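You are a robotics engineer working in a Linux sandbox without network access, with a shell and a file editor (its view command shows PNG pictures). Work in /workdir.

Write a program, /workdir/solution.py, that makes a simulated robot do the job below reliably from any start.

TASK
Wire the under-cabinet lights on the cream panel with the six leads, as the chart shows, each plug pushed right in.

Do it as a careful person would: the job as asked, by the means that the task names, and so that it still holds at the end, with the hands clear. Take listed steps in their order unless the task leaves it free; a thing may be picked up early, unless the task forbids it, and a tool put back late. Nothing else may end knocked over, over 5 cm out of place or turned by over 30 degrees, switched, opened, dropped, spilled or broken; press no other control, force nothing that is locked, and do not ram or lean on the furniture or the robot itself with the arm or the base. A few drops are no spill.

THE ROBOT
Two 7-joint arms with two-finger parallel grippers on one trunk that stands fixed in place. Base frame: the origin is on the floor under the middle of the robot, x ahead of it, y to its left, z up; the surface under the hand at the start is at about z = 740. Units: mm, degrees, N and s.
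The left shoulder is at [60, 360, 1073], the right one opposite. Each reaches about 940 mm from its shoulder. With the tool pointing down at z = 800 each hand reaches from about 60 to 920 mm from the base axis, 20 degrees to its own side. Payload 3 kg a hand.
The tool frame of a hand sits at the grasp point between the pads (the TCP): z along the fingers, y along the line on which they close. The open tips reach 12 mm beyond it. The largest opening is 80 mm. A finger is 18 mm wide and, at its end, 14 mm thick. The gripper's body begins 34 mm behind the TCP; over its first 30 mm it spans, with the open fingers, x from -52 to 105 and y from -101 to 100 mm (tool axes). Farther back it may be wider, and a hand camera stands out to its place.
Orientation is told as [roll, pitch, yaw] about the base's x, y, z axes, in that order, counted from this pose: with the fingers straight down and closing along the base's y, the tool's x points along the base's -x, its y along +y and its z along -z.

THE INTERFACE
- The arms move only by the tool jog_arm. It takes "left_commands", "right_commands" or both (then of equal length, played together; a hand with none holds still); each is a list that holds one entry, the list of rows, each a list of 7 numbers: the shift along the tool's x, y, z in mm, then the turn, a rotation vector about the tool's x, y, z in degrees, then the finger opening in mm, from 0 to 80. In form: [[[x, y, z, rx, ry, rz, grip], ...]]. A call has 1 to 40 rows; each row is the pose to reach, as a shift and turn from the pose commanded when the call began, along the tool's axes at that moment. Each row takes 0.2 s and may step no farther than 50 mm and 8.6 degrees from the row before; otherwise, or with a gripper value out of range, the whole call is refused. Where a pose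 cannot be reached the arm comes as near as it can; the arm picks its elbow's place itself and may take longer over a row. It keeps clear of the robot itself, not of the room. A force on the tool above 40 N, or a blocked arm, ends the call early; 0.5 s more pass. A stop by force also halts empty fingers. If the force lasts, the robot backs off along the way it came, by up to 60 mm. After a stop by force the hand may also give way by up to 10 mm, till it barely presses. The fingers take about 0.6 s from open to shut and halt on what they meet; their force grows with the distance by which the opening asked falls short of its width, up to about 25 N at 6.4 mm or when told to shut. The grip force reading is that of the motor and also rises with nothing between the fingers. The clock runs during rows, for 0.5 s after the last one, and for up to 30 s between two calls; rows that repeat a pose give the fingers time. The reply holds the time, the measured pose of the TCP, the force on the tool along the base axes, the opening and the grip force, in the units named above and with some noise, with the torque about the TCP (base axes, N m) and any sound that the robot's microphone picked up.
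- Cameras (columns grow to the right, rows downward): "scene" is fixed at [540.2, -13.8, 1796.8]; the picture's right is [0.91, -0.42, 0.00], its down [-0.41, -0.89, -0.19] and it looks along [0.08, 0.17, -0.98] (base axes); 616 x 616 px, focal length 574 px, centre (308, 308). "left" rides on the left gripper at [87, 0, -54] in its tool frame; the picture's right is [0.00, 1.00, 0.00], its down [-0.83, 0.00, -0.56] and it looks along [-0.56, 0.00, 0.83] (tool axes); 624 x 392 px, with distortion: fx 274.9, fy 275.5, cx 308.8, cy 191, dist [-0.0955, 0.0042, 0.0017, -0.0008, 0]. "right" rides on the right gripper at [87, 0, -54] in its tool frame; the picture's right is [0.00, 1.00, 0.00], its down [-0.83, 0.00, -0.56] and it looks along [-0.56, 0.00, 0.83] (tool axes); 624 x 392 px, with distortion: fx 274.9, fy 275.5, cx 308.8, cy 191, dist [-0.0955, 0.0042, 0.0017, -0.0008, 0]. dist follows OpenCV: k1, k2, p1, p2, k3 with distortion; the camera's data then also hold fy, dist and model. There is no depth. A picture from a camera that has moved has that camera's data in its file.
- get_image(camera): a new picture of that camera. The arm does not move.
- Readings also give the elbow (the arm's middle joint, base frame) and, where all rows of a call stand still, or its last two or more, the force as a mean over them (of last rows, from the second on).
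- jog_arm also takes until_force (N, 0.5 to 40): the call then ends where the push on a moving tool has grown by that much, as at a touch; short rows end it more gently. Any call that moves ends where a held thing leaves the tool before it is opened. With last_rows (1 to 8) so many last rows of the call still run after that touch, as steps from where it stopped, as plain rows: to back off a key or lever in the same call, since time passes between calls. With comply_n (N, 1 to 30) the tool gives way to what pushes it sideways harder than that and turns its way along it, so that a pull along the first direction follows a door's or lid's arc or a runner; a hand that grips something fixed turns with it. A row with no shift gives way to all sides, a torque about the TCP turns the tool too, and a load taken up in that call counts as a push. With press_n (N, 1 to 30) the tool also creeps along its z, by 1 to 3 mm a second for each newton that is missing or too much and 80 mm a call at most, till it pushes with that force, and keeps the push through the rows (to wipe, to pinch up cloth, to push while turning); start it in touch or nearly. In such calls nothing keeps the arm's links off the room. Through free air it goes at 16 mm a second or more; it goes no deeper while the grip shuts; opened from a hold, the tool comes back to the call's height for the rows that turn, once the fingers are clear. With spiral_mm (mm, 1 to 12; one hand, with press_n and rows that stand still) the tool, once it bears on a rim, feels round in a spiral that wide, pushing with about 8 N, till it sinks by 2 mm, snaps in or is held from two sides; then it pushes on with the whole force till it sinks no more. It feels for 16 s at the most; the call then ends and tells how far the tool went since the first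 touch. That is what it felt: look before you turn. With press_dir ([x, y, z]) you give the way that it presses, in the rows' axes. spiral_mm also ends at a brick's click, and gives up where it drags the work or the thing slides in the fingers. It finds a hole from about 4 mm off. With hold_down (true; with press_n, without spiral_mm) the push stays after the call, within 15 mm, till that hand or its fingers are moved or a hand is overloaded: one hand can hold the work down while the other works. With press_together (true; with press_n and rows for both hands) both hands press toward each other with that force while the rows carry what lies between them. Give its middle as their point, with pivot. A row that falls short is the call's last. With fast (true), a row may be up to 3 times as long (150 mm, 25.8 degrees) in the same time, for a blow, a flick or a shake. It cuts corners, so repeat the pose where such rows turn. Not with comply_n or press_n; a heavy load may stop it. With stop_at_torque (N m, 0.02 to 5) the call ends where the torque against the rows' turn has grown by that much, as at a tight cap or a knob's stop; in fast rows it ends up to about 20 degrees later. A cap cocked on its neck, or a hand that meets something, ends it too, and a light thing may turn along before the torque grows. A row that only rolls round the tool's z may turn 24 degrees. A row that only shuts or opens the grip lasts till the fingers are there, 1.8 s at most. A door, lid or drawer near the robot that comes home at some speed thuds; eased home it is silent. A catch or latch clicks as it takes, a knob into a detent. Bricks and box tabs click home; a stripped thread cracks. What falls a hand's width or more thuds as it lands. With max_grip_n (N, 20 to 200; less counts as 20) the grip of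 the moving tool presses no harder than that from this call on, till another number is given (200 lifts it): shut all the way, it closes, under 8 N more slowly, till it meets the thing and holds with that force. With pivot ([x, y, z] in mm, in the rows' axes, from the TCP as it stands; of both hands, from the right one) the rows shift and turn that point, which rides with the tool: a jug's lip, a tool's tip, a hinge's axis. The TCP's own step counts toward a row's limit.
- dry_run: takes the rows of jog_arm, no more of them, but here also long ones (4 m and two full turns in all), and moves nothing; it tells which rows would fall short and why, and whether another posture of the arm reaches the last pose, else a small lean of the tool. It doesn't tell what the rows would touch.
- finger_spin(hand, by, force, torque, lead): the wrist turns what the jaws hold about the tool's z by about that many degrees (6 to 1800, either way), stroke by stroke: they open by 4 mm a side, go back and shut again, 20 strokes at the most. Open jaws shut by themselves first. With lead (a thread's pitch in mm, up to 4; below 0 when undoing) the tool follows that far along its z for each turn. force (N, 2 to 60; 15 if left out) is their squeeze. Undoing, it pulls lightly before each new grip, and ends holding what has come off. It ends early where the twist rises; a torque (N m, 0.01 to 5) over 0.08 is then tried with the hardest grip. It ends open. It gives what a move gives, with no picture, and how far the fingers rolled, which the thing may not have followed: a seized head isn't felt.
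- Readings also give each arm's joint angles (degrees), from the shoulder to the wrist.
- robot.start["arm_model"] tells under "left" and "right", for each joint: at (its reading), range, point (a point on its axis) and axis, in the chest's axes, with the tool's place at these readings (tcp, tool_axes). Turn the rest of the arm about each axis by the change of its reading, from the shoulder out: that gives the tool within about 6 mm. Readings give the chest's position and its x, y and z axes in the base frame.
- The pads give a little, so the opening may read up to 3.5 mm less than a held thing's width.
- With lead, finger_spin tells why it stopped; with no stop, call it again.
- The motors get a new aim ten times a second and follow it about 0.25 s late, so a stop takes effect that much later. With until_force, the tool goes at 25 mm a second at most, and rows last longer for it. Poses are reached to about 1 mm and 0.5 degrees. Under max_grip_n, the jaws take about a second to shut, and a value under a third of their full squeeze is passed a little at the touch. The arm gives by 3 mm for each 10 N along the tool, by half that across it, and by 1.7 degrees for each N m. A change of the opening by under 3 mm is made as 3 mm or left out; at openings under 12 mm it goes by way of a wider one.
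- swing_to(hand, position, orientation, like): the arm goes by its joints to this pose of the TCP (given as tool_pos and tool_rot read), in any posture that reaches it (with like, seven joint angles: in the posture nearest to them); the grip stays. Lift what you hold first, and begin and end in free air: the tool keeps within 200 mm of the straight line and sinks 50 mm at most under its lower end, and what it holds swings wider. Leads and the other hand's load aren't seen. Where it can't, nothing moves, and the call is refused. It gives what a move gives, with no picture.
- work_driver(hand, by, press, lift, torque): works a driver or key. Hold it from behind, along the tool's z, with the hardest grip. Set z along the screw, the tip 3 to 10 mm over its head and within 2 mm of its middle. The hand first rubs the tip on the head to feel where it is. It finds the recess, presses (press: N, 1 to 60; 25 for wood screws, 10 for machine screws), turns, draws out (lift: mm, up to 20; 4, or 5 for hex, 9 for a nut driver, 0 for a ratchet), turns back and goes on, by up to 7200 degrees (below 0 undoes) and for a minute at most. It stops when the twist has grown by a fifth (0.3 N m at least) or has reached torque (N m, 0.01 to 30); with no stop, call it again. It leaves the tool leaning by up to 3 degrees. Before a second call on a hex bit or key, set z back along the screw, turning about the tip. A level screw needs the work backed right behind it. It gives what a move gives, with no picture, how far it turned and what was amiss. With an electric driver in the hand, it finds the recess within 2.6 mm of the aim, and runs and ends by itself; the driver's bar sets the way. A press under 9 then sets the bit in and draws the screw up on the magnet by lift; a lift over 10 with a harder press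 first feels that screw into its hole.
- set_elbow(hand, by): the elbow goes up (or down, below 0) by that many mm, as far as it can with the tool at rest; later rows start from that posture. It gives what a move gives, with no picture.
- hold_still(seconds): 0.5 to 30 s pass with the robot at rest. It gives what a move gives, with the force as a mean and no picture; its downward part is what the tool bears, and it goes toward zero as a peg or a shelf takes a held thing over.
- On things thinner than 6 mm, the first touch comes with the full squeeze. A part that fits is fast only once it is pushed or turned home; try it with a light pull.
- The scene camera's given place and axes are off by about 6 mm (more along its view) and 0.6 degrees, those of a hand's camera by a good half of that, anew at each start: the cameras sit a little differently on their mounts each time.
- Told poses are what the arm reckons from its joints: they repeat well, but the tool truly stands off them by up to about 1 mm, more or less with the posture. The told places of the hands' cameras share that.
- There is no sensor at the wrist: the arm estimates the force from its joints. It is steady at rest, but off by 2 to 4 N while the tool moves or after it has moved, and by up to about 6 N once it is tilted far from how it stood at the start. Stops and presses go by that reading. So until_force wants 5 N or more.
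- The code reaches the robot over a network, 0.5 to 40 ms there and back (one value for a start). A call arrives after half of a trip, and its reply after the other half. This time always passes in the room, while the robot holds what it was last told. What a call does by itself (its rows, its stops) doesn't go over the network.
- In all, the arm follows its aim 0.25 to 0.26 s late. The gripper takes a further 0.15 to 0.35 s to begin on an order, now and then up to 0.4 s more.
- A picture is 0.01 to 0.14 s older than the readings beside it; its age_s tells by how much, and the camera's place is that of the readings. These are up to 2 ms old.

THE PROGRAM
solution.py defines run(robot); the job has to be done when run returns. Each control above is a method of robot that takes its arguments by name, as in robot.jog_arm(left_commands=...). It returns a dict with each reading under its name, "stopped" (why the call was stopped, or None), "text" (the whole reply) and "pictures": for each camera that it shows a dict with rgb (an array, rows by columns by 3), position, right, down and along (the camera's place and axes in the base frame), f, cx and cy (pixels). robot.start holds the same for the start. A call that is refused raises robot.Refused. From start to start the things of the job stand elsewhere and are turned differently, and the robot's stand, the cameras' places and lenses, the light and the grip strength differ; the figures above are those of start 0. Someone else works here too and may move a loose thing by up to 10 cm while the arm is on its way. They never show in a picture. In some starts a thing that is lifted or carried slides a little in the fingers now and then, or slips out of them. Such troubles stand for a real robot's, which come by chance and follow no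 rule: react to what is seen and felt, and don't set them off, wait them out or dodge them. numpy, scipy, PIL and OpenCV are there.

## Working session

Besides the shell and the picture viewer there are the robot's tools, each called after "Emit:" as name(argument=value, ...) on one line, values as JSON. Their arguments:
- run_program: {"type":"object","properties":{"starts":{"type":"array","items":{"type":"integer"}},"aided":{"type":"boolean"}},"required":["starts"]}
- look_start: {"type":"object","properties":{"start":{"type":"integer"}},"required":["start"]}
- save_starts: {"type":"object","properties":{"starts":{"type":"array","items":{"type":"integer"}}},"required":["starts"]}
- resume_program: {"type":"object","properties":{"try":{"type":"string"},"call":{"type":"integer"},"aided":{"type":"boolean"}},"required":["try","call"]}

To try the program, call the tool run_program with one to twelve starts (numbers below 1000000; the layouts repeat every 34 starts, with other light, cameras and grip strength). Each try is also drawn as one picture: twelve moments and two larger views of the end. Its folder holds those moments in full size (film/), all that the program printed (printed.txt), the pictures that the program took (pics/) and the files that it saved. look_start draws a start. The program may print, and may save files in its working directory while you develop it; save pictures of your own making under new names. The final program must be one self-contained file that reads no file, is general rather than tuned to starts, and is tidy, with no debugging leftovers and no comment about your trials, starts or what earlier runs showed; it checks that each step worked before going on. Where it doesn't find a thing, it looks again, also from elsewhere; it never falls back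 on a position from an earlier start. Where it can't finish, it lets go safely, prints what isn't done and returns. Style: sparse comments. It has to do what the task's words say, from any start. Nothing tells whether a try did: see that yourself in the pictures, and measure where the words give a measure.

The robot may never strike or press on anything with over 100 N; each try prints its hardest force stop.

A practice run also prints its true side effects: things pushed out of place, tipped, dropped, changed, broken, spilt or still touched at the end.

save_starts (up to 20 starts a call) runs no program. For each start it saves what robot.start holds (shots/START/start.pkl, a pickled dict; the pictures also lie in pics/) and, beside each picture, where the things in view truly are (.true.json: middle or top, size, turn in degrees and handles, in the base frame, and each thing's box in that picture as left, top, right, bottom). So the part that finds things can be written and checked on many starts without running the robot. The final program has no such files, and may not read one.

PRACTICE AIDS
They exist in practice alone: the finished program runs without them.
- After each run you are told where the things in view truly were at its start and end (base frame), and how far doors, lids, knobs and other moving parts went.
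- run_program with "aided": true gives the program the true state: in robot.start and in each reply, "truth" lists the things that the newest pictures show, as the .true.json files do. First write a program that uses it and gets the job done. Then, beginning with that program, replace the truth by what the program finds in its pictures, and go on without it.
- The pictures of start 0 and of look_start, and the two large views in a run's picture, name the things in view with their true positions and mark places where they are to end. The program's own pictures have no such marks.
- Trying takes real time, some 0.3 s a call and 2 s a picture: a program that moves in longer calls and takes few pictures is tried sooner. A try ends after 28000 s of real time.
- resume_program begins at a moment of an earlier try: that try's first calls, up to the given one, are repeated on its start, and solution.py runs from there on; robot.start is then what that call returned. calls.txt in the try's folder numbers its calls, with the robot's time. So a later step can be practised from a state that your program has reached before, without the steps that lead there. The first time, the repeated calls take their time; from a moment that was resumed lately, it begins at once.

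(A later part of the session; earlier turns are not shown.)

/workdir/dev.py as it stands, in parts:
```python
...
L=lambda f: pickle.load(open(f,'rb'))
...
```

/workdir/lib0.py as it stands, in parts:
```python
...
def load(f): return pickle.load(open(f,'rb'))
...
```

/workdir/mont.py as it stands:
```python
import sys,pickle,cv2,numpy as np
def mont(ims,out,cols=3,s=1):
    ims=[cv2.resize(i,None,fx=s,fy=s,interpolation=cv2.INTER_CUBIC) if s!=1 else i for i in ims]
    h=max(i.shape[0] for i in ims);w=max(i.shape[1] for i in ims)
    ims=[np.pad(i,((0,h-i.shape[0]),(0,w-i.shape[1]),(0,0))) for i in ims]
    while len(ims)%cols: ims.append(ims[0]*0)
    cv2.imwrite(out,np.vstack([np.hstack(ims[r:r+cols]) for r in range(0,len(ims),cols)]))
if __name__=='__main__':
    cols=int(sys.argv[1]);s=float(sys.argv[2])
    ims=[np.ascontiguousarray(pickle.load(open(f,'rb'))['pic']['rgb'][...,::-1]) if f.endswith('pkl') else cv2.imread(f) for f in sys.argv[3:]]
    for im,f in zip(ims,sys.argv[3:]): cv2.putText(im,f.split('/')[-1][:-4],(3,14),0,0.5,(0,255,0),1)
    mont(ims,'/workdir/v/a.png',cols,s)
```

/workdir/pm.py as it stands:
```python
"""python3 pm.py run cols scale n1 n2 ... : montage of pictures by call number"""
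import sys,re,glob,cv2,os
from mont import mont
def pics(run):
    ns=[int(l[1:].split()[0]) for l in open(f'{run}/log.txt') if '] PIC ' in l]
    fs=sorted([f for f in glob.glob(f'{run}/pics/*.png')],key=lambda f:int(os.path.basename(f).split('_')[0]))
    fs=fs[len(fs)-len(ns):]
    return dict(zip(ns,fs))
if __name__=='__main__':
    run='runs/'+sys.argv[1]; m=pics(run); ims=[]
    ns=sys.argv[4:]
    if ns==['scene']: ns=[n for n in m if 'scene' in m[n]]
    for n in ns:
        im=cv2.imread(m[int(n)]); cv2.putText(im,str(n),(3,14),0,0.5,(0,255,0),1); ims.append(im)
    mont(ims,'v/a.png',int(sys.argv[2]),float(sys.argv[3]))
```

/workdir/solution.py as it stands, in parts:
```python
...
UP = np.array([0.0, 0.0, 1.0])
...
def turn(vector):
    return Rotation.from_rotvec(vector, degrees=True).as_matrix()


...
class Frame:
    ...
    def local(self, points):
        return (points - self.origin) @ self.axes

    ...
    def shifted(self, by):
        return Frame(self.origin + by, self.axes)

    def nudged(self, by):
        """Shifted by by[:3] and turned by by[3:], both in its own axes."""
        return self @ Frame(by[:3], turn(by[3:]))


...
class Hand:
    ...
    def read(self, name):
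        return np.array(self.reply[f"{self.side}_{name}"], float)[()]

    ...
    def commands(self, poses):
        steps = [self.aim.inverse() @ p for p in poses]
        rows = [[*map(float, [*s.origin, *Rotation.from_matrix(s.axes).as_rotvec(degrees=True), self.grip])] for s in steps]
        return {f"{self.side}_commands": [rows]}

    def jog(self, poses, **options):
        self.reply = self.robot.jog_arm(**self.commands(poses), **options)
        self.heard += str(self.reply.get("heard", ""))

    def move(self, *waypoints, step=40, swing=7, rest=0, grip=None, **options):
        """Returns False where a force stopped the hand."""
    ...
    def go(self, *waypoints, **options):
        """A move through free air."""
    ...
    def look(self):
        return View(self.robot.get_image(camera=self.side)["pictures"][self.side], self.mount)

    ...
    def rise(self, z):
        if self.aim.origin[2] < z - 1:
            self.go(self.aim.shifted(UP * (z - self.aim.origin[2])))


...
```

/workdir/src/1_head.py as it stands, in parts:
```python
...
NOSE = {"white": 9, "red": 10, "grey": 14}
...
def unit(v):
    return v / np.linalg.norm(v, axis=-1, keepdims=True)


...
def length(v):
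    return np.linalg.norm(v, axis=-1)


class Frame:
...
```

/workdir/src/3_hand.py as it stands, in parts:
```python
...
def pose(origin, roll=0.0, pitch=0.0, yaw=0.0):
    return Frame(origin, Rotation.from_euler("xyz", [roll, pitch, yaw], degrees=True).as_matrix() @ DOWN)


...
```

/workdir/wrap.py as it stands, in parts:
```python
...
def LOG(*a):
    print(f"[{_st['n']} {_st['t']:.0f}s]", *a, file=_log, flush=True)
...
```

```bash
cd /workdir; cat > t9.py <<'E'
from dev import *
for r in sys.argv[1:]:
    ev=L(f'runs/{r}/ev.pkl'); pics={e[1]:e for e in ev if e[0]=='pic'}
    fits={tuple(e[1]):e for e in ev if e[0]=='fit'}
    for e in ev:
        if e[0]!='hold': continue
        _,n,col,(o,a)=e
        _,_,cam,rd,truth=pics[n]
        tool=pose(rd[cam+'_tool_pos'],*rd[cam+'_tool_rot']); P=tool@Frame(o,a)
        up=tool.axes@unit(np.cross(a[:,0],[0,1,0])); B=np.array([P.axes[:,0],tool.axes[:,1],-up*np.sign(-up@tool.axes[:,0])])
        c=[t for t in truth if 'plug' in t['name']]
        if not c: continue
        key=[k for k in c[0] if k in('middle','top')][0]
        t=min(c,key=lambda t:length(np.array(t[key])-P.origin))
        f=fits[(n,)]
        print(r[-6:],n,cam[0],col,'truth-prior (nose,y,up)',B@(np.array(t[key])-P.origin),' fit-prior',B@(f[4][0]-P.origin),'q %.2f'%f[5], {k:v for k,v in t.items() if k in('size','turn')})
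E
python3 - <<'E'
import pickle
ev=pickle.load(open('/workdir/runs/010_start1/ev.pkl','rb'))
e=[e for e in ev if e[0]=='pic' and e[1]==182][0]
for t in e[4][:8]: print(t)
E
python3 t9.py 010_start1
```

```text
{'name': 'red supply lead', 'centre': [570.0, 345.0, 749.0], 'corners': [[571.0, 490.0, 754.0], [571.0, 490.0, 754.0], [571.0, 200.0, 754.0], [571.0, 200.0, 754.0]], 'top_z': 754.0}
{'name': 'red supply plug', 'centre': [571.0, 511.0, 754.0], 'size': [16.0, 12.0, 44.0], 'yaw': -40.0, 'tilt': 90, 'foot_top_z': [746.0, 762.0]}
{'name': 'red supply plug', 'centre': [571.0, 179.0, 754.0], 'size': [16.0, 12.0, 44.0], 'yaw': 90.0, 'tilt': 90, 'foot_top_z': [746.0, 762.0]}
{'name': 'red supply lead', 'centre': [760.0, 99.0, 814.0], 'corners': [[816.0, 83.0, 865.0], [819.0, 132.0, 850.0], [648.0, 122.0, 755.0], [648.0, 122.0, 755.0]], 'top_z': 878.0}
{'name': 'red supply plug', 'centre': [817.0, 133.0, 829.0], 'size': [16.0, 12.0, 44.0], 'yaw': -30.0, 'tilt': 4, 'foot_top_z': [807.0, 851.0]}
{'name': 'red supply plug', 'centre': [628.0, 129.0, 755.0], 'size': [16.0, 12.0, 44.0], 'yaw': 160.0, 'tilt': 87, 'foot_top_z': [746.0, 763.0]}
{'name': 'grey sensor lead', 'centre': [675.0, 345.0, 749.0], 'corners': [[675.0, 490.0, 754.0], [675.0, 490.0, 754.0], [675.0, 200.0, 754.0], [675.0, 200.0, 754.0]], 'top_z': 754.0}
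{'name': 'grey sensor plug', 'centre': [675.0, 513.0, 754.0], 'size': [16.0, 12.0, 48.0], 'yaw': -128.0, 'tilt': 90, 'foot_top_z': [746.0, 762.0]}Traceback (most recent call last):
  File "/workdir/t9.py", line 13, in <module>
    key=[k for k in c[0] if k in('middle','top')][0]
        ~~~~~~~~~~~~~~~~~~~~~~~~~~~~~~~~~~~~~~~~~^^^
IndexError: list index out of range
```

```bash
cd /workdir; cat > t9.py <<'E'
from dev import *
np.set_printoptions(precision=1,sign='+',floatmode='fixed')
for r in sys.argv[1:]:
    ev=L(f'runs/{r}/ev.pkl'); pics={e[1]:e for e in ev if e[0]=='pic'}
    fits={tuple(e[1]):e for e in ev if e[0]=='fit'}
    for e in ev:
        if e[0]!='hold': continue
        _,n,col,(o,a)=e
        _,_,cam,rd,truth=pics[n]
        tool=pose(rd[cam+'_tool_pos'],*rd[cam+'_tool_rot']); P=tool@Frame(o,a)
        up=unit(np.cross(P.axes[:,0],tool.axes[:,1])); up*=np.sign(up@tool.axes[:,0]); B=np.array([P.axes[:,0],tool.axes[:,1],up])
        c=[t for t in truth if 'plug' in t['name']]
        if not c: continue
        t=min(c,key=lambda t:length(np.array(t['centre'])-P.origin))
        ctr=np.array(t['centre'])-P.axes[:,0]*(NOSE[col]-8)/2
        if length(ctr-P.origin)>10: continue
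        f=fits[(n,)]
        tl=lambda A: np.degrees(np.arccos(-A[2,0]))
        print(r[-6:],n,cam[0],col.ljust(5),'truth-prior',B@(ctr-P.origin),' fit-prior',B@(f[4][0]-P.origin),'q %.2f'%f[5], 'tilt true',t.get('tilt'),'prior %.0f fit %.0f'%(tl(P.axes),tl(f[4][1])))
E
python3 t9.py 010_start1 010_start4 010_start5
```

```text
start1 71 r white truth-prior [-0.0 +1.1 -0.6]  fit-prior [+0.5 -0.0 +0.5] q 1.10 tilt true 90 prior 87 fit 82
start1 73 r white truth-prior [-0.4 +1.3 -0.4]  fit-prior [+0.0 -0.0 +0.4] q 1.12 tilt true 90 prior 87 fit 82
start1 77 r white truth-prior [+1.8 +0.4 -1.0]  fit-prior [+0.9 -0.3 -0.1] q 0.52 tilt true 4 prior 0 fit 2
start1 130 l white truth-prior [+1.2 -0.4 -0.7]  fit-prior [+0.5 +0.4 -0.0] q 1.32 tilt true 90 prior 87 fit 85
start1 132 l white truth-prior [+0.9 -0.1 -0.2]  fit-prior [+0.3 +0.4 -0.5] q 1.30 tilt true 90 prior 88 fit 86
start1 137 l white truth-prior [+1.8 -0.8 -1.8]  fit-prior [+0.8 +0.4 +1.2] q 0.66 tilt true 3 prior 0 fit 3
start1 175 l red   truth-prior [+0.7 -0.2 -0.8]  fit-prior [+0.2 +0.4 -2.3] q 1.30 tilt true 90 prior 87 fit 86
start1 177 l red   truth-prior [+0.9 +0.0 -1.0]  fit-prior [+0.1 +0.2 -3.3] q 1.31 tilt true 90 prior 87 fit 85
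start1 182 l red   truth-prior [+1.6 -1.6 -0.7]  fit-prior [+0.6 -0.6 -2.2] q 0.55 tilt true 4 prior 0 fit 4
start1 226 l red   truth-prior [-0.2 -0.0 -0.5]  fit-prior [+0.2 +0.7 -2.1] q 1.23 tilt true 90 prior 87 fit 85
start1 228 l red   truth-prior [-0.3 +0.5 -0.7]  fit-prior [-0.3 +0.5 -2.7] q 1.27 tilt true 90 prior 87 fit 85
start1 233 l red   truth-prior [+0.9 -0.8 -1.5]  fit-prior [+0.2 -0.1 -1.8] q 0.49 tilt true 3 prior 0 fit 1
start1 255 l red   truth-prior [+1.0 -0.6 +0.1]  fit-prior [+0.0 -0.5 -1.1] q 1.32 tilt true 90 prior 92 fit 90
start1 257 l red   truth-prior [+0.9 -0.6 +0.2]  fit-prior [-0.5 -0.5 -1.5] q 1.31 tilt true 90 prior 92 fit 90
start1 262 l red   truth-prior [-0.2 -1.0 +0.3]  fit-prior [-0.3 -0.8 -2.5] q 1.07 tilt true 2 prior 0 fit 3
start1 286 l grey  truth-prior [+0.4 -0.1 -0.3]  fit-prior [+0.1 +0.4 -1.6] q 0.92 tilt true 90 prior 89 fit 88
start1 288 l grey  truth-prior [-0.0 +0.5 -0.3]  fit-prior [+0.3 +0.5 -2.4] q 1.04 tilt true 90 prior 89 fit 91
start1 292 l grey  truth-prior [+1.6 -0.5 -1.3]  fit-prior [+2.4 +0.6 +3.7] q 0.57 tilt true 1 prior 0 fit 7
start1 314 l grey  truth-prior [+1.2 +0.1 +0.8]  fit-prior [-0.1 -0.6 -0.4] q 1.04 tilt true 90 prior 89 fit 92
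start1 316 l grey  truth-prior [+0.5 +0.3 +1.1]  fit-prior [-0.1 -0.9 -1.0] q 0.86 tilt true 90 prior 89 fit 90
start1 321 l grey  truth-prior [+0.5 -0.9 +1.4]  fit-prior [-0.6 -0.6 +0.7] q 0.61 tilt true 1 prior 0 fit 1
start4 47 r white truth-prior [+2.3 +0.3 -2.2]  fit-prior [+1.0 +0.1 +1.4] q 0.64 tilt true 4 prior 0 fit 3
start4 71 r white truth-prior [+1.9 +0.4 -1.6]  fit-prior [-0.5 +0.1 -1.7] q 1.12 tilt true 90 prior 90 fit 89
start4 73 r white truth-prior [+1.9 +0.1 -1.9]  fit-prior [-0.5 -0.1 -2.1] q 1.10 tilt true 90 prior 90 fit 89
start4 77 r white truth-prior [+1.9 -0.3 -1.8]  fit-prior [+0.3 -0.0 +0.6] q 0.81 tilt true 1 prior 0 fit 2
start4 132 l white truth-prior [+1.8 -0.1 -0.5]  fit-prior [-0.1 +0.9 +0.6] q 1.28 tilt true 90 prior 88 fit 86
start4 134 l white truth-prior [+1.4 +0.4 -0.1]  fit-prior [-0.1 +0.9 +0.6] q 1.28 tilt true 90 prior 88 fit 86
start4 139 l white truth-prior [+1.7 +0.3 +0.0]  fit-prior [-0.3 +0.6 -0.1] q 0.31 tilt true 2 prior 0 fit 2
start4 162 l white truth-prior [+0.3 -0.0 +0.0]  fit-prior [+0.2 -0.9 +1.5] q 0.96 tilt true 91 prior 86 fit 84
start4 164 l white truth-prior [+0.1 -0.2 +0.7]  fit-prior [-0.0 -1.0 +0.8] q 0.89 tilt true 91 prior 86 fit 83
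start4 169 l white truth-prior [+0.2 -0.2 +0.1]  fit-prior [+0.8 -0.6 +1.6] q 0.53 tilt true 5 prior 0 fit 3
start4 193 l red   truth-prior [+1.5 +0.0 -0.2]  fit-prior [+0.3 +1.1 -1.8] q 1.30 tilt true 90 prior 91 fit 89
start4 195 l red   truth-prior [+1.1 -0.2 +0.3]  fit-prior [+0.5 +1.1 -2.5] q 1.30 tilt true 90 prior 91 fit 91
start4 200 l red   truth-prior [+2.6 -0.5 +1.3]  fit-prior [+2.1 +1.1 -4.0] q 0.95 tilt true 4 prior 0 fit 2
start4 239 l red   truth-prior [+1.3 -0.2 +0.0]  fit-prior [+0.0 +0.6 -1.3] q 1.23 tilt true 90 prior 90 fit 87
start4 241 l red   truth-prior [+1.0 -0.3 -0.6]  fit-prior [-0.2 +1.1 -2.1] q 1.28 tilt true 90 prior 90 fit 88
start4 246 l red   truth-prior [+0.7 +0.3 +0.4]  fit-prior [-0.1 +0.7 -2.6] q 0.54 tilt true 0 prior 0 fit 6
start4 269 l red   truth-prior [+0.3 +0.4 -1.2]  fit-prior [-0.8 -0.2 -2.8] q 1.02 tilt true 90 prior 91 fit 89
start4 271 l red   truth-prior [-0.1 -0.1 -1.3]  fit-prior [-1.1 -0.7 -3.2] q 1.13 tilt true 90 prior 91 fit 89
start4 276 l red   truth-prior [+0.2 +0.9 -1.5]  fit-prior [-0.8 -0.4 -4.0] q 0.59 tilt true 0 prior 0 fit 7
start4 308 l grey  truth-prior [+0.5 +0.0 +1.1]  fit-prior [-0.6 +0.9 -1.0] q 0.96 tilt true 90 prior 85 fit 84
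start4 310 l grey  truth-prior [+1.0 -0.7 +1.0]  fit-prior [-0.5 +0.7 -1.3] q 0.93 tilt true 90 prior 85 fit 84
start4 314 l grey  truth-prior [+1.1 +0.4 +1.6]  fit-prior [+0.0 +0.8 +0.4] q 0.59 tilt true 5 prior 0 fit 1
start4 351 l grey  truth-prior [-0.4 +0.2 -1.7]  fit-prior [+0.5 -0.4 -0.2] q 0.76 tilt true 90 prior 88 fit 87
start4 353 l grey  truth-prior [-0.5 +0.2 -1.3]  fit-prior [+0.6 -0.6 -1.1] q 0.84 tilt true 90 prior 88 fit 87
start4 358 l grey  truth-prior [+0.3 +0.8 -1.4]  fit-prior [+0.3 -0.4 -1.3] q 0.70 tilt true 3 prior 0 fit 1
start5 71 r white truth-prior [-0.1 -0.4 -1.4]  fit-prior [-0.4 -1.2 -0.4] q 1.26 tilt true 90 prior 90 fit 86
start5 73 r white truth-prior [-0.6 +0.2 -1.1]  fit-prior [-0.4 -1.1 -1.0] q 1.23 tilt true 90 prior 90 fit 87
start5 77 r white truth-prior [-0.3 -0.1 -1.3]  fit-prior [-0.5 -1.3 +1.4] q 1.11 tilt true 1 prior 0 fit 4
start5 133 l white truth-prior [+0.9 -0.2 -0.1]  fit-prior [-0.3 -0.3 +0.6] q 1.31 tilt true 90 prior 88 fit 84
start5 135 l white truth-prior [+0.5 +0.2 +0.1]  fit-prior [+0.1 -0.5 -0.2] q 1.30 tilt true 90 prior 88 fit 88
start5 140 l white truth-prior [+0.5 +0.0 +0.5]  fit-prior [-0.2 +0.4 +4.1] q 0.75 tilt true 3 prior 0 fit 2
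start5 179 l red   truth-prior [+0.6 -0.1 +0.1]  fit-prior [-0.5 -0.3 -2.1] q 1.22 tilt true 90 prior 87 fit 86
start5 181 l red   truth-prior [+0.8 +0.2 +0.4]  fit-prior [-0.5 -0.4 -2.5] q 1.29 tilt true 90 prior 87 fit 86
start5 186 l red   truth-prior [+0.9 +0.4 +0.5]  fit-prior [+0.6 -0.2 -0.8] q 0.53 tilt true 3 prior 0 fit 4
start5 215 l red   truth-prior [-0.3 +0.3 +1.3]  fit-prior [-0.4 -0.6 -1.8] q 1.20 tilt true 91 prior 89 fit 89
start5 217 l red   truth-prior [-0.0 +0.5 +1.7]  fit-prior [-0.4 -0.7 -1.4] q 1.17 tilt true 91 prior 89 fit 88
start5 222 l red   truth-prior [-0.1 +0.5 +2.3]  fit-prior [-0.6 -0.7 -0.0] q 0.80 tilt true 2 prior 0 fit 5
start5 246 l red   truth-prior [+0.4 -0.3 +1.1]  fit-prior [-0.3 -0.5 -1.0] q 1.21 tilt true 90 prior 90 fit 85
start5 248 l red   truth-prior [+0.6 +0.1 +0.6]  fit-prior [-0.4 -0.3 -1.3] q 1.27 tilt true 90 prior 90 fit 85
start5 253 l red   truth-prior [+1.0 -0.0 +1.2]  fit-prior [-0.0 -0.6 +0.2] q 0.55 tilt true 0 prior 0 fit 7
start5 275 l red   truth-prior [-1.5 +0.1 +0.7]  fit-prior [-1.2 -0.0 -2.4] q 1.39 tilt true 90 prior 89 fit 90
start5 277 l red   truth-prior [-0.4 -0.0 +0.8]  fit-prior [-1.0 -0.3 -2.2] q 1.33 tilt true 90 prior 89 fit 88
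start5 282 l red   truth-prior [-0.9 -0.0 +0.3]  fit-prior [-2.5 -0.5 -1.2] q 0.72 tilt true 1 prior 0 fit 7
start5 305 l grey  truth-prior [+0.8 -0.3 +1.6]  fit-prior [-0.2 -0.3 -0.0] q 1.06 tilt true 90 prior 87 fit 90
start5 307 l grey  truth-prior [+0.7 +0.1 +0.9]  fit-prior [-0.3 -0.2 -0.6] q 1.13 tilt true 90 prior 87 fit 88
start5 311 l grey  truth-prior [+1.4 +0.3 +1.3]  fit-prior [+0.9 -0.4 +1.9] q 0.67 tilt true 3 prior 0 fit 3
```

```bash
cd /workdir; cp solution.py keep_010.py; cat > exp1.py <<'E'

def _run(robot):
    h = Hand(robot, "left"); h.grip = 0
    down = lambda: (-UP @ h.aim.axes).tolist()
    nose = h.aim.local(np.array([817.3, 134.4, 779.0]))
    rock = [h.aim @ Frame(nose, turn([a, b, 0])) @ Frame(-nose, np.eye(3)) for a, b in
            [(0, 0)] * 3 + [(0, 1.5), (0, 3), (0, 1.5), (0, 0), (0, -1.5), (0, -3), (0, -4.5), (0, -3), (0, -1.5), (0, 0), (0, 0), (0,0)]]
    if MODE == "rock":
        h.jog(rock, press_n=16, press_dir=down())
    else:
        h.move(grip=19, rest=1); h.move(grip=0, rest=1)
        z = h.aim
        for push in (4, 6, 8, 10, 12):
            h.move(z.shifted(-push * UP), step=1, rest=2)
            if "snap" in h.heard: break
    h.look()
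    h.aim = h.tool
    LOG(robot.last["text"])
    out = robot.dry_run(**h.commands([h.aim.shifted(100 * UP), h.aim.shifted([200, 0, 100])]))
    print(robot.last["left_elbow"])
E
(cat src/[0-9]*.py wrap.py exp1.py; echo 'MODE="rock"') > solution.py
```

```text
(no output)
```

Emit:
resume_program(try="010_start1", call=185)

```text
start 1: the program ran to its end; ended at 256 s after 3 calls; force stops 0; side effects: lights lead red1 a is still touched; picture: runs/011_start1/film.png
truly, at the start (base frame, mm): red supply lead middle [570.0, 345.0, 749.0]; red supply plug middle [570.0, 511.0, 754.0], turned -75.0 degrees; red supply plug middle [570.0, 179.0, 754.0], turned -52.0 degrees; red supply lead middle [622.0, 345.0, 749.0]; red supply plug middle [622.0, 511.0, 754.0], turned -75.0 degrees; red supply plug middle [622.0, 179.0, 754.0], turned -53.0 degrees; grey sensor lead middle [674.0, 345.0, 749.0]; grey sensor plug middle [674.0, 513.0, 754.0], turned -79.0 degrees; grey sensor plug middle [674.0, 177.0, 754.0], turned -57.0 degrees; white lamp lead middle [570.0, -85.0, 749.0]; white lamp plug middle [570.0, 80.0, 754.0], turned -71.0 degrees; white lamp plug middle [570.0, -250.0, 754.0], turned -59.0 degrees; white lamp lead middle [622.0, -85.0, 749.0]; white lamp plug middle [622.0, 80.0, 754.0], turned -71.0 degrees; white lamp plug middle [622.0, -250.0, 754.0], turned -59.0 degrees; white lamp lead middle [674.0, -85.0, 749.0]
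truly, at the end (base frame, mm): red supply lead middle [570.0, 345.0, 749.0]; red supply plug middle [571.0, 511.0, 754.0], turned -65.0 degrees; red supply plug middle [571.0, 179.0, 754.0], turned -33.0 degrees; red supply lead middle [759.0, 92.0, 794.0]; red supply plug middle [819.0, 134.0, 794.0], turned -29.0 degrees; red supply plug middle [626.0, 129.0, 754.0], turned -83.0 degrees; grey sensor lead middle [675.0, 345.0, 749.0]; grey sensor plug middle [675.0, 513.0, 754.0], turned -69.0 degrees; grey sensor plug middle [675.0, 177.0, 754.0], turned -65.0 degrees; white lamp lead middle [752.0, 3.0, 797.0]; white lamp plug middle [817.0, 94.0, 791.0], turned -90.0 degrees; white lamp plug middle [638.0, -95.0, 754.0], turned 180.0 degrees; white lamp lead middle [726.0, -19.0, 788.0]; white lamp plug middle [629.0, 87.0, 754.0], turned -127.0 degrees; white lamp plug middle [759.0, -130.0, 791.0], turned -90.0 degrees; white lamp lead middle [788.0, 36.0, 803.0]
[284.9, 128.9, 1124.0]
```

```bash
cd /workdir; cut -c1-1500 runs/011_start1/log.txt; (cat src/[0-9]*.py wrap.py exp1.py; echo 'MODE="regrip"') > solution.py; python3 pm.py 011_start1 1 2 2
```

```text
[1 256s]    jog l 15 {'press_n': 16} [809.5, 140.4, 804.0] [-0.7, -45.9, -28.8] F [-6.4, -0.1, 16.3] o 11.2 q [-122, -72, 127, 85, 124, 36, -86]   
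[2 256s] PIC left
[2 256s] time_s: 255.5
left_tool_pos: [809.5, 140.4, 804.0]
left_tool_rot: [-0.7, -45.9, -28.8]
left_contact_force: [-6.4, -0.1, 16.3]
left_mean force: [-6.28, -0.05, 16.01]
left_torque: [-0.27, -0.53, -0.07]
left_opening: 11.2
left_finger_force: 29.2
left_joint angles: [-122.5, -72.0, 126.9, 85.2, 123.5, 35.7, -86.2]
left_elbow: [284.9, 128.9, 1124.0]
right_tool_pos: [429.3, -430.1, 1000.4]
right_tool_rot: [0.2, -0.1, 0.0]
right_contact_force: [-0.3, 0.4, -1.0]
right_mean force: [-0.31, 0.44, -1.01]
right_torque: [0.0, 0.2, -0.25]
right_opening: 22.1
right_finger_force: 0.1
right_joint angles: [-141.5, 36.7, 130.3, 153.5, -32.6, 56.8, 14.5]
right_elbow: [-14.9, -500.1, 1358.0]
left joints allow a turn about the tool's z of: [140.0, -210.0]
chest position: [-0.6, -0.1, 1073.0]
chest axes: [[1.0, 0.0, 0.0006], [0.0, 1.0, 0.0001], [-0.0006, -0.0001, 1.0]]
[3 256s] DRY {'stopped': None, 'text': 'left hand would fall short: row 2 (row 2: the arm is stretched; short by 62.0 mm and 0.0 degrees; no clear posture reaches the last pose from here)', 'left hand would fall short': 'row 2 (row 2: the arm is stretched; short by 62.0 mm and 0.0 degrees; no clear posture reaches the last pose from here)'}
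```

Emit:
resume_program(try="010_start1", call=185)

```text
start 1: the program ran to its end; ended at 262 s after 9 calls; force stops 0; side effects: lights lead red1 a is still touched; picture: runs/012_start1/film.png
truly, at the start (base frame, mm): red supply lead middle [570.0, 345.0, 749.0]; red supply plug middle [570.0, 511.0, 754.0], turned -75.0 degrees; red supply plug middle [570.0, 179.0, 754.0], turned -52.0 degrees; red supply lead middle [622.0, 345.0, 749.0]; red supply plug middle [622.0, 511.0, 754.0], turned -75.0 degrees; red supply plug middle [622.0, 179.0, 754.0], turned -53.0 degrees; grey sensor lead middle [674.0, 345.0, 749.0]; grey sensor plug middle [674.0, 513.0, 754.0], turned -79.0 degrees; grey sensor plug middle [674.0, 177.0, 754.0], turned -57.0 degrees; white lamp lead middle [570.0, -85.0, 749.0]; white lamp plug middle [570.0, 80.0, 754.0], turned -71.0 degrees; white lamp plug middle [570.0, -250.0, 754.0], turned -59.0 degrees; white lamp lead middle [622.0, -85.0, 749.0]; white lamp plug middle [622.0, 80.0, 754.0], turned -71.0 degrees; white lamp plug middle [622.0, -250.0, 754.0], turned -59.0 degrees; white lamp lead middle [674.0, -85.0, 749.0]
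truly, at the end (base frame, mm): red supply lead middle [570.0, 345.0, 749.0]; red supply plug middle [571.0, 511.0, 754.0], turned -51.0 degrees; red supply plug middle [571.0, 179.0, 754.0], turned -77.0 degrees; red supply lead middle [759.0, 92.0, 795.0]; red supply plug middle [819.0, 134.0, 795.0], turned -30.0 degrees; red supply plug middle [626.0, 129.0, 754.0], turned -41.0 degrees; grey sensor lead middle [675.0, 345.0, 749.0]; grey sensor plug middle [675.0, 513.0, 754.0], turned -30.0 degrees; grey sensor plug middle [675.0, 177.0, 754.0], turned -148.0 degrees; white lamp lead middle [752.0, 3.0, 797.0]; white lamp plug middle [817.0, 94.0, 791.0], turned -90.0 degrees; white lamp plug middle [638.0, -95.0, 754.0], turned 179.0 degrees; white lamp lead middle [726.0, -19.0, 788.0]; white lamp plug middle [629.0, 87.0, 754.0], turned -127.0 degrees; white lamp plug middle [759.0, -130.0, 791.0], turned -90.0 degrees; white lamp lead middle [788.0, 36.0, 803.0]
[286.0, 130.0, 1125.0]
```

View /workdir/v/a.png

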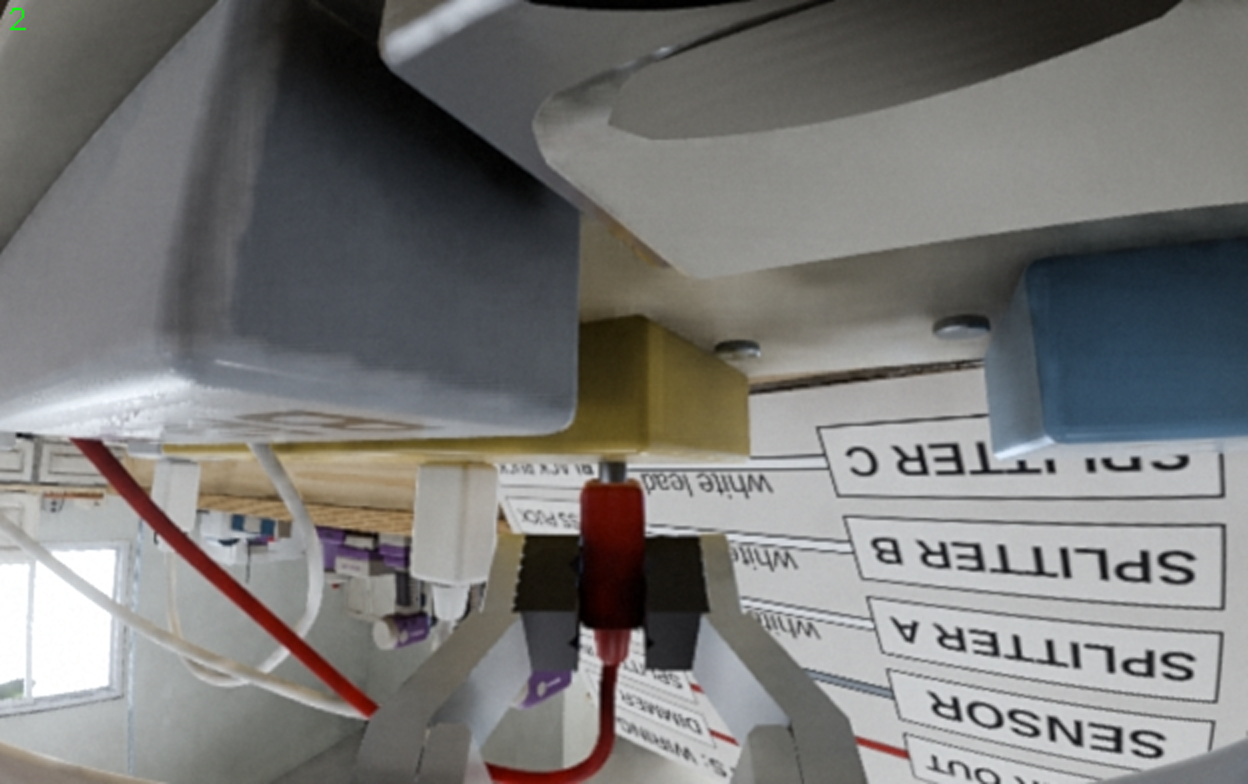

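```bash
cd /workdir; grep -v "^[rlc]" runs/012_start1/log.txt | cut -c1-200;  grep "left_torque\|left_mean" runs/012_start1/log.txt; python3 - <<'E'
import pickle
ev=pickle.load(open('/workdir/runs/010_start1/ev.pkl','rb'))
for e in ev:
    if e[0]=='pic' and e[1] in (182,190,262,270,233,239,137,143): print(e[1],e[3]['left_contact_force'],e[3]['left_torque'],e[3]['left_tool_rot'])
E
python3 pm.py 010_start1 2 1.4 190 270 239 194
```

```text
[1 253s]    jog l 2  [809.7, 140.4, 805.8] [-0.8, -45.2, -28.9] F [-2.5, -2.0, -2.8] o 19.2 q [-123, -71, 127, 85, 122, 36, -85]   
[2 254s]    jog l 2  [809.8, 140.6, 805.8] [-0.8, -45.2, -28.9] F [-2.4, -1.7, -2.8] o 11.2 q [-123, -71, 127, 85, 122, 36, -85]   
[3 256s]    jog l 6  [809.7, 140.6, 805.8] [-0.8, -45.4, -28.9] F [-3.8, -1.8, 4.7] o 11.2 q [-123, -72, 127, 85, 122, 36, -86]   
[4 258s]    jog l 4  [809.7, 140.6, 805.7] [-0.8, -45.5, -28.9] F [-4.6, -1.7, 8.1] o 11.2 q [-123, -72, 127, 85, 122, 36, -86]   
[5 259s]    jog l 4  [809.6, 140.6, 805.5] [-0.8, -45.6, -28.9] F [-5.4, -1.7, 11.4] o 11.2 q [-123, -72, 127, 85, 123, 36, -86]   
[6 260s]    jog l 4  [809.5, 140.6, 805.2] [-0.8, -45.8, -28.9] F [-6.1, -1.3, 14.6] o 11.2 q [-123, -72, 127, 85, 123, 36, -86]   
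[7 262s]    jog l 4  [809.5, 140.6, 804.9] [-0.8, -45.8, -28.8] F [-6.6, -1.2, 16.7] o 11.2 q [-123, -72, 127, 85, 123, 36, -86]   
[8 262s] PIC left
[8 262s] time_s: 261.5
[9 262s] DRY {'stopped': None, 'text': 'left hand would fall short: row 2 (row 2: the arm is stretched; short by 62.0 mm and 0.0 degrees; no clear posture reaches the last pose from here)', 'left hand
left_mean force: [-6.69, -1.2, 16.69]
left_torque: [-0.13, -0.64, 0.12]
137 [-0.6, 0.1, 0.4] [-0.12, 0.13, 0.07] [0.0, -36.0, -90.0]
143 [-1.9, 9.7, 15.6] [-0.37, 0.02, 0.07] [2.6, -36.1, -91.4]
182 [0.1, -0.7, 0.7] [0.02, 0.12, 0.11] [-0.1, -44.8, -30.0]
190 [-8.4, -1.4, 22.3] [-0.15, -0.67, 0.1] [-0.8, -46.1, -28.9]
233 [-1.0, -1.1, 0.4] [0.05, 0.04, 0.02] [-0.2, -41.0, -60.2]
239 [-5.9, -1.7, 10.8] [-0.3, -0.03, -0.01] [-0.1, -43.2, -60.5]
262 [1.3, -1.1, -0.4] [-0.02, 0.07, 0.01] [0.2, -49.5, 14.9]
270 [-1.4, -2.1, 20.0] [0.29, -0.26, 0.0] [1.7, -52.1, 13.7]
```

View /workdir/v/a.png

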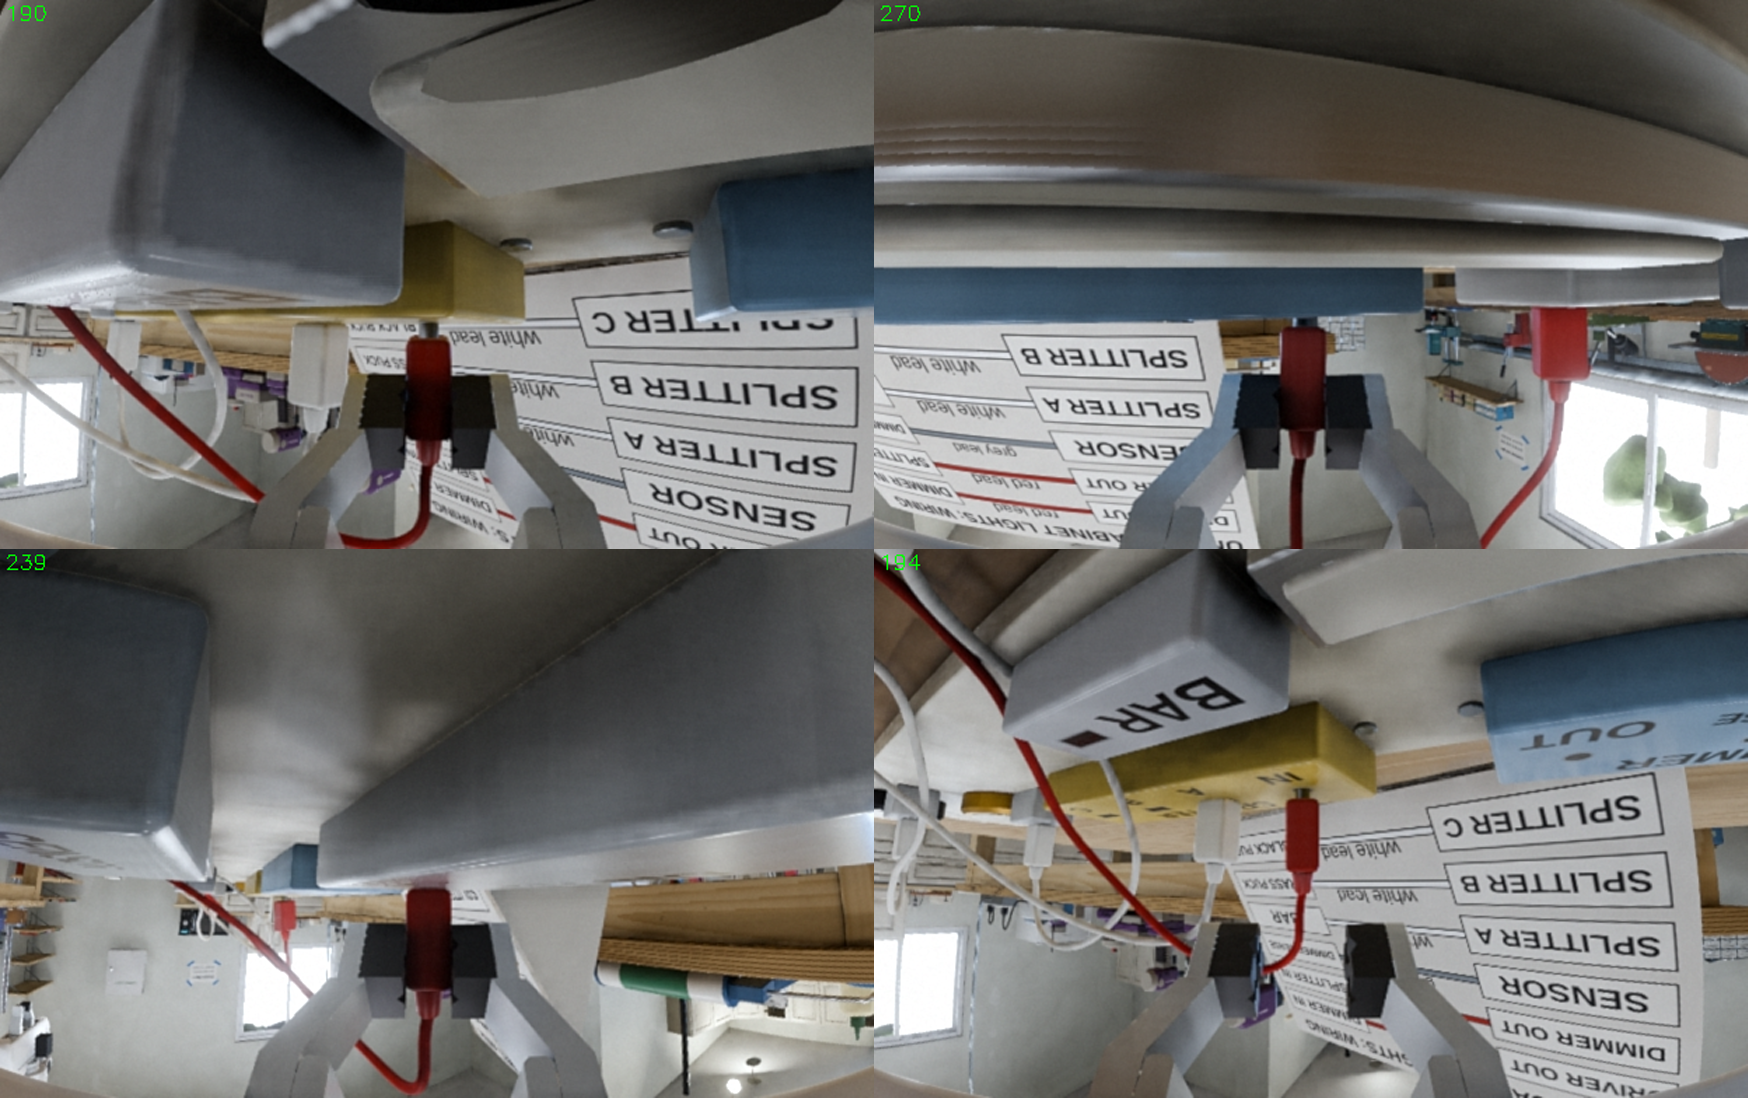

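```bash
cd /workdir; cat > exp1.py <<'E'

def _run(robot):
    h = Hand(robot, "left"); h.grip = 0
    z = h.aim
    for push in range(4, 26, 2):
        h.move(z.shifted(-push * UP), step=1, rest=1)
        LOG(robot.last["left_torque"])
        if "snap" in h.heard or h.read("contact_force")[2] > 32: break
    h.look()
    h.move(h.aim.shifted((h.tool.origin[2] - h.aim.origin[2]) * UP))
    h.move(grip=22, rest=1)
    h.go(h.aim.nudged([0, 0, -45, 0, 0, 0]), step=15)
    h.rise(950)
    h.go(pose([640, 200, 950]))
    out = robot.set_elbow(hand="left", by=400); LOG(out["text"][:200], out["left_elbow"])
    out = robot.swing_to(hand="left", position=[640, 200, 950], orientation=[0, 0, 0], like=[-15, 10, 0, 110, 0, 58, -15]); LOG(out["text"][:200], out["left_elbow"])
    out = robot.swing_to(hand="right", position=[430, -430, 1000], orientation=[0, 0, 0], like=[0, -20, 0, 148, 0, 56, 0]); LOG(out["text"][:200], out["right_elbow"])
    LOG(robot.start["arm_model"])
E
cat src/[0-9]*.py wrap.py exp1.py > solution.py
```

```text
(no output)
```

Emit:
resume_program(try="010_start1", call=185)

```text
start 1: the program ran to its end; ended at 282 s after 19 calls; force stops 0; side effects: none; picture: runs/013_start1/film.png
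truly, at the start (base frame, mm): red supply lead middle [570.0, 345.0, 749.0]; red supply plug middle [570.0, 511.0, 754.0], turned -75.0 degrees; red supply plug middle [570.0, 179.0, 754.0], turned -52.0 degrees; red supply lead middle [622.0, 345.0, 749.0]; red supply plug middle [622.0, 511.0, 754.0], turned -75.0 degrees; red supply plug middle [622.0, 179.0, 754.0], turned -53.0 degrees; grey sensor lead middle [674.0, 345.0, 749.0]; grey sensor plug middle [674.0, 513.0, 754.0], turned -79.0 degrees; grey sensor plug middle [674.0, 177.0, 754.0], turned -57.0 degrees; white lamp lead middle [570.0, -85.0, 749.0]; white lamp plug middle [570.0, 80.0, 754.0], turned -71.0 degrees; white lamp plug middle [570.0, -250.0, 754.0], turned -59.0 degrees; white lamp lead middle [622.0, -85.0, 749.0]; white lamp plug middle [622.0, 80.0, 754.0], turned -71.0 degrees; white lamp plug middle [622.0, -250.0, 754.0], turned -59.0 degrees; white lamp lead middle [674.0, -85.0, 749.0]
truly, at the end (base frame, mm): red supply plug middle [571.0, 511.0, 754.0], turned 6.0 degrees; red supply plug middle [571.0, 179.0, 754.0], turned 169.0 degrees; red supply lead middle [758.0, 92.0, 794.0]; red supply plug middle [818.0, 134.0, 791.0], turned -30.0 degrees; red supply plug middle [626.0, 129.0, 754.0], turned -115.0 degrees; grey sensor lead middle [675.0, 345.0, 749.0]; grey sensor plug middle [675.0, 513.0, 754.0], turned -2.0 degrees; grey sensor plug middle [675.0, 177.0, 754.0], turned 2.0 degrees; white lamp lead middle [752.0, 3.0, 797.0]; white lamp plug middle [817.0, 94.0, 791.0], turned -90.0 degrees; white lamp plug middle [639.0, -95.0, 754.0], turned -177.0 degrees; white lamp lead middle [726.0, -19.0, 788.0]; white lamp plug middle [629.0, 87.0, 754.0],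 turned -16.0 degrees; white lamp plug middle [759.0, -130.0, 791.0], turned -90.0 degrees; white lamp lead middle [788.0, 36.0, 803.0]; white lamp plug middle [683.0, 126.0, 754.0], turned -122.0 degrees
```

```bash
cd /workdir; grep -v "^[rlc]" runs/013_start1/log.txt | cut -c1-1400; cat kin.py
```

```text
[1 254s]    jog l 5  [809.6, 140.5, 805.7] [-0.9, -45.4, -28.8] F [-4.1, -2.1, 4.5] o 11.2 q [-123, -72, 127, 85, 122, 36, -86]   
[1 254s] [-0.07, -0.61, 0.13]
[2 255s]    jog l 3  [809.6, 140.5, 805.7] [-0.9, -45.5, -28.9] F [-4.9, -2.1, 8.0] o 11.2 q [-123, -72, 127, 85, 122, 36, -86]   
[2 255s] [-0.09, -0.61, 0.12]
[3 256s]    jog l 3  [809.5, 140.5, 805.4] [-0.9, -45.6, -28.9] F [-5.7, -1.9, 11.2] o 11.2 q [-123, -72, 127, 85, 123, 36, -86]   
[3 256s] [-0.12, -0.63, 0.12]
[4 257s]    jog l 3  [809.6, 140.5, 805.0] [-0.9, -45.8, -28.9] F [-6.1, -1.7, 14.9] o 11.2 q [-123, -72, 127, 85, 123, 36, -86]   
[4 257s] [-0.1, -0.6, 0.09]
[5 258s]    jog l 3  [809.6, 140.5, 804.7] [-0.9, -45.8, -28.8] F [-6.6, -1.6, 16.6] o 11.2 q [-123, -72, 127, 85, 123, 36, -86]   
[5 258s] [-0.11, -0.61, 0.1]
[6 259s]    jog l 3  [809.4, 140.8, 804.1] [-0.8, -46.0, -28.9] F [-7.2, -1.5, 20.2] o 11.2 q [-123, -72, 127, 85, 124, 36, -87]   
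[6 259s] [-0.12, -0.6, 0.09]
[7 260s]    jog l 3  [809.4, 140.8, 804.1] [-0.8, -46.1, -28.9] F [-7.8, -1.3, 22.4] o 11.2 q [-123, -72, 127, 85, 124, 36, -87]   
[7 260s] [-0.14, -0.63, 0.08]
[8 261s]    jog l 3  [809.4, 140.8, 804.0] [-0.8, -46.2, -28.9] F [-8.7, -1.2, 26.0] o 11.2 q [-123, -72, 127, 85, 124, 36, -87]   
[8 261s] [-0.17, -0.66, 0.08]
[9 262s]    jog l 3  [809.1, 140.6, 801.7] [-0.8, -46.3, -28.9] F [-8.6, -1.0, 26.6] o 11.2 q [-123, -72, 127, 85, 124, 36, -87]   
[9 262s] [-0.16, -0.54, 0.0]
[10 264s]    jog l 3  [809.4, 140.6, 801.0] [-0.8, -46.4, -28.8] F [-11.1, 0.2, 30.8] o 11.2 q [-123, -72, 127, 85, 125, 36, -87]  snap 
[10 264s] [-0.15, -0.47, 0.0]
[11 264s] PIC left
[12 264s]    jog l 1  [809.5, 140.4, 801.2] [-0.9, -45.5, -28.8] F [-4.2, -0.1, -0.7] o 11.2 q [-122, -72, 127, 85, 123, 36, -86]   
[13 266s]    jog l 2  [809.6, 140.4, 801.2] [-0.6, -45.0, -29.0] F [-0.7, -1.3, -1.3] o 22.2 q [-122, -72, 127, 85, 122, 36, -85]   
[14 267s]    jog l 3  [782.5, 156.4, 832.9] [-0.7, -45.1, -28.9] F [0.3, -1.3, -4.0] o 22.2 q [-119, -65, 126, 95, 122, 37, -89]   
[15 268s]    jog l 3  [782.2, 157.2, 950.5] [-0.6, -44.9, -29.0] F [-0.5, -0.9, -2.3] o 22.2 q [-113, -54, 118, 100, 107, 39, -79]   
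[16 270s]    jog l 8  [640.5, 200.8, 950.9] [0.0, 0.0, 0.1] F [0.1, -0.6, 0.1] o 22.2 q [-99, -54, 100, 110, 58, 70, -19]   
[17 272s]    set l 0 {'hand': 'left', 'by': 400} [640.8, 200.1, 951.0] [0.1, 0.1, 0.0] F [-1.3, 0.9, 0.1] o 22.2 q [-130, -21, 143, 114, 17, 50, 4]   
[17 272s] time_s: 271.7
[18 276s]    swi l 0 {'hand': 'left', 'position': [640, 200, 950], 'orientation': [0, 0, 0], 'like': [-15, 10, 0, 110, 0, 58, -15]} [640.0, 199.9, 950.3] [-0.1, 0.1, 0.2] F [0.0, 0.2, -0.4] o 22.2 q [13, 17, 2, 114, -1, 48, 16]   
[18 276s] time_s: 276.5
[19 282s]    swi r 0 {'hand': 'right', 'position': [430, -430, 1000], 'orientation': [0, 0, 0], 'like': [0, -20, 0, 148, 0, 56, 0]} [430.5, -429.9, 1000.4] [-0.1, 0.2, 0.2] F [0.7, 0.4, -0.9] o 22.1 q [-5, -24, -6, 155, -3, 50, -8]   
[19 282s] time_s: 282.0
[19 282s] {'left': {'at': [2.41, -28.81, 0.96, 149.48, 0.58, 59.32, 3.08], 'range': [[-164.0, 164.0], [-99.0, 99.0], [-164.0, 164.0], [6.0, 174.0], [-164.0, 164.0], [-33.0, 179.0], [-209.0, 119.0]], 'point': [[60.0, 360.0, 0.0], [60.0, 360.0, 0.0], [-92.1, 366.4, 276.9], [-20.0, 362.0, 316.6], [351.8, 341.9, 191.7], [351.8, 341.9, 191.7], [439.7, 337.3, 84.7]], 'axis': [[0.0, 0.0, -1.0], [0.042, 0.9991, 0.0], [0.4814, -0.0202, -0.8762], [0.0567, 0.9984, 0.0081], [-0.859, 0.0446, 0.5101], [0.0515, 0.9987, -0.0006], [-0.0001, 0.0006, 1.0]], 'slides': [False, False, False, False, False, False, False], 'tcp': [439.8, 337.2, -15.3], 'tool_axes': [[-1.0, -0.0021, -0.0001], [-0.0021, 1.0, -0.0006], [0.0001, -0.0006, -1.0]]}, 'right': {'at': [32.51, -14.33, 9.17, 131.04, 2.39, 63.04, 40.31], 'range': [[-164.0, 164.0], [-99.0, 99.0], [-164.0, 164.0], [6.0, 174.0], [-164.0, 164.0], [-33.0, 179.0], [-209.0, 119.0]], 'point': [[60.0, -360.0, 0.0], [60.0, -360.0, 0.0], [-6.0, -402.0, 306.2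], [53.5, -348.5, 326.3], [341.0, -100.3, 226.3], [341.0, -100.3, 226.3], [408.4, -43.5, 119.5]], 'axis': [[0.0, 0.0, 1.0], [-0.5375, 0.8433, 0.0], [-0.2087, -0.133, 0.9689], [-0.6608, 0.7495, -0.0394], [0.6808, 0.5764, -0.4519], [-0.6471, 0.7624, -0.0022], [0.0027, -0.0007, -1.0]], 'slides': [False, False, False, False, False, False, False], 'tcp': [408.7, -43.5, 19.5], 'tool_axes': [[-1.0, -0.0002, -0.00
from lib0 import *
from scipy.optimize import least_squares
class Arm:
    def __init__(s,start,h):
        m=start['arm_model'][h]; s.at=np.array(m['at']); s.rng=np.array(m['range']); c=np.array(start['chest position'])
        s.pt=np.array(m['point'])+c; s.ax=np.array(m['axis']); s.ax/=np.linalg.norm(s.ax,axis=1)[:,None]; s.tcp=np.array(m['tcp'])+c; s.R=np.array(m['tool_axes']).T
    def fk(s,q):
        Rs=Rot.from_rotvec(s.ax*(q-s.at)[:,None],degrees=True).as_matrix()
        R=np.eye(3);t=np.zeros(3);P=[];A=[]
        for i in range(7):
            P.append(R@s.pt[i]+t);A.append(R@s.ax[i])
            t=t+R@(s.pt[i]-Rs[i]@s.pt[i]);R=R@Rs[i]
        return R@s.tcp+t,R@s.R,np.array(P),np.array(A)
    def ik(s,p,R,q,it=80):
        q=np.array(q,float)
        for _ in range(it):
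            t,Q,P,A=s.fk(q)
            e=np.r_[p-t,200*Rot.from_matrix(R@Q.T).as_rotvec()]
            if np.linalg.norm(e)<0.05: break
            J=np.r_[np.cross(A,t-P).T,200*A.T]
            dq=np.degrees(J.T@np.linalg.solve(J@J.T+(np.linalg.norm(e)*2+1)*np.eye(6),e))
            q=np.clip(q+dq/max(1,abs(dq).max()/20),s.rng[:,0]+1,s.rng[:,1]-1)
        return q,np.linalg.norm(e)
def grasp_R(nose,up,theta):
    n=np.array(nose,float);u=np.array(up,float);c,sn=np.cos(np.radians(theta)),np.sin(np.radians(theta))
    z=c*n-sn*u;x=sn*n+c*u
    return np.stack([x,np.cross(z,x),z],1)
if __name__=='__main__':
    st=load('shots/0/start.pkl'); rng=np.random.default_rng(0)
    def show(h,name,p,R):
        a=Arm(st,h); sol=[]
        q0,e0=a.ik(np.array(p,float),R,a.at,200)
        for k in range(60):
            q,e=a.ik(np.array(p,float),R,rng.uniform(a.rng[:,0],a.rng[:,1]))
            if e<.5:
                P=a.fk(q)[2]; m=np.minimum(q-a.rng[:,0],a.rng[:,1]-q).min()
                if P[3,2]>950 and abs(q[0])<90 and q[1]>-30 and abs(q[2])<100: sol.append((m,q,P[3]))
        sol.sort(key=lambda v:-v[0])
        print(h,name,'near',q0.round(),round(e0,1),'| best',len(sol),*( (round(sol[0][0]),sol[0][1].round(),sol[0][2].round()) if sol else ()))
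    for h in('left','right'):
        for nm,p,n in [('w+',[622,70,763],1),('w-',[622,-240,763],-1),('r+',[622,500,763],1),('r-',[622,190,763],-1)]:
            show(h,nm,p,grasp_R([0,n,0],[0,0,1],38))
        for nm,p in [('A',[815,95]),('C',[815,15]),('brass',[813,-55]),('black',[757,-130]),('bar',[745,112])]:
            for l in(1,-1): show(h,nm+str(l),[p[0],p[1]+9*l,798],grasp_R([0,0,-1],[0,l,0],38))
        for nm,p in [('drv',[815,400]),('sin',[815,135]),('sen',[745,400])]:
            show(h,nm,[p[0]-9,p[1],798],grasp_R([0,0,-1],[-1,0,0],38))
```

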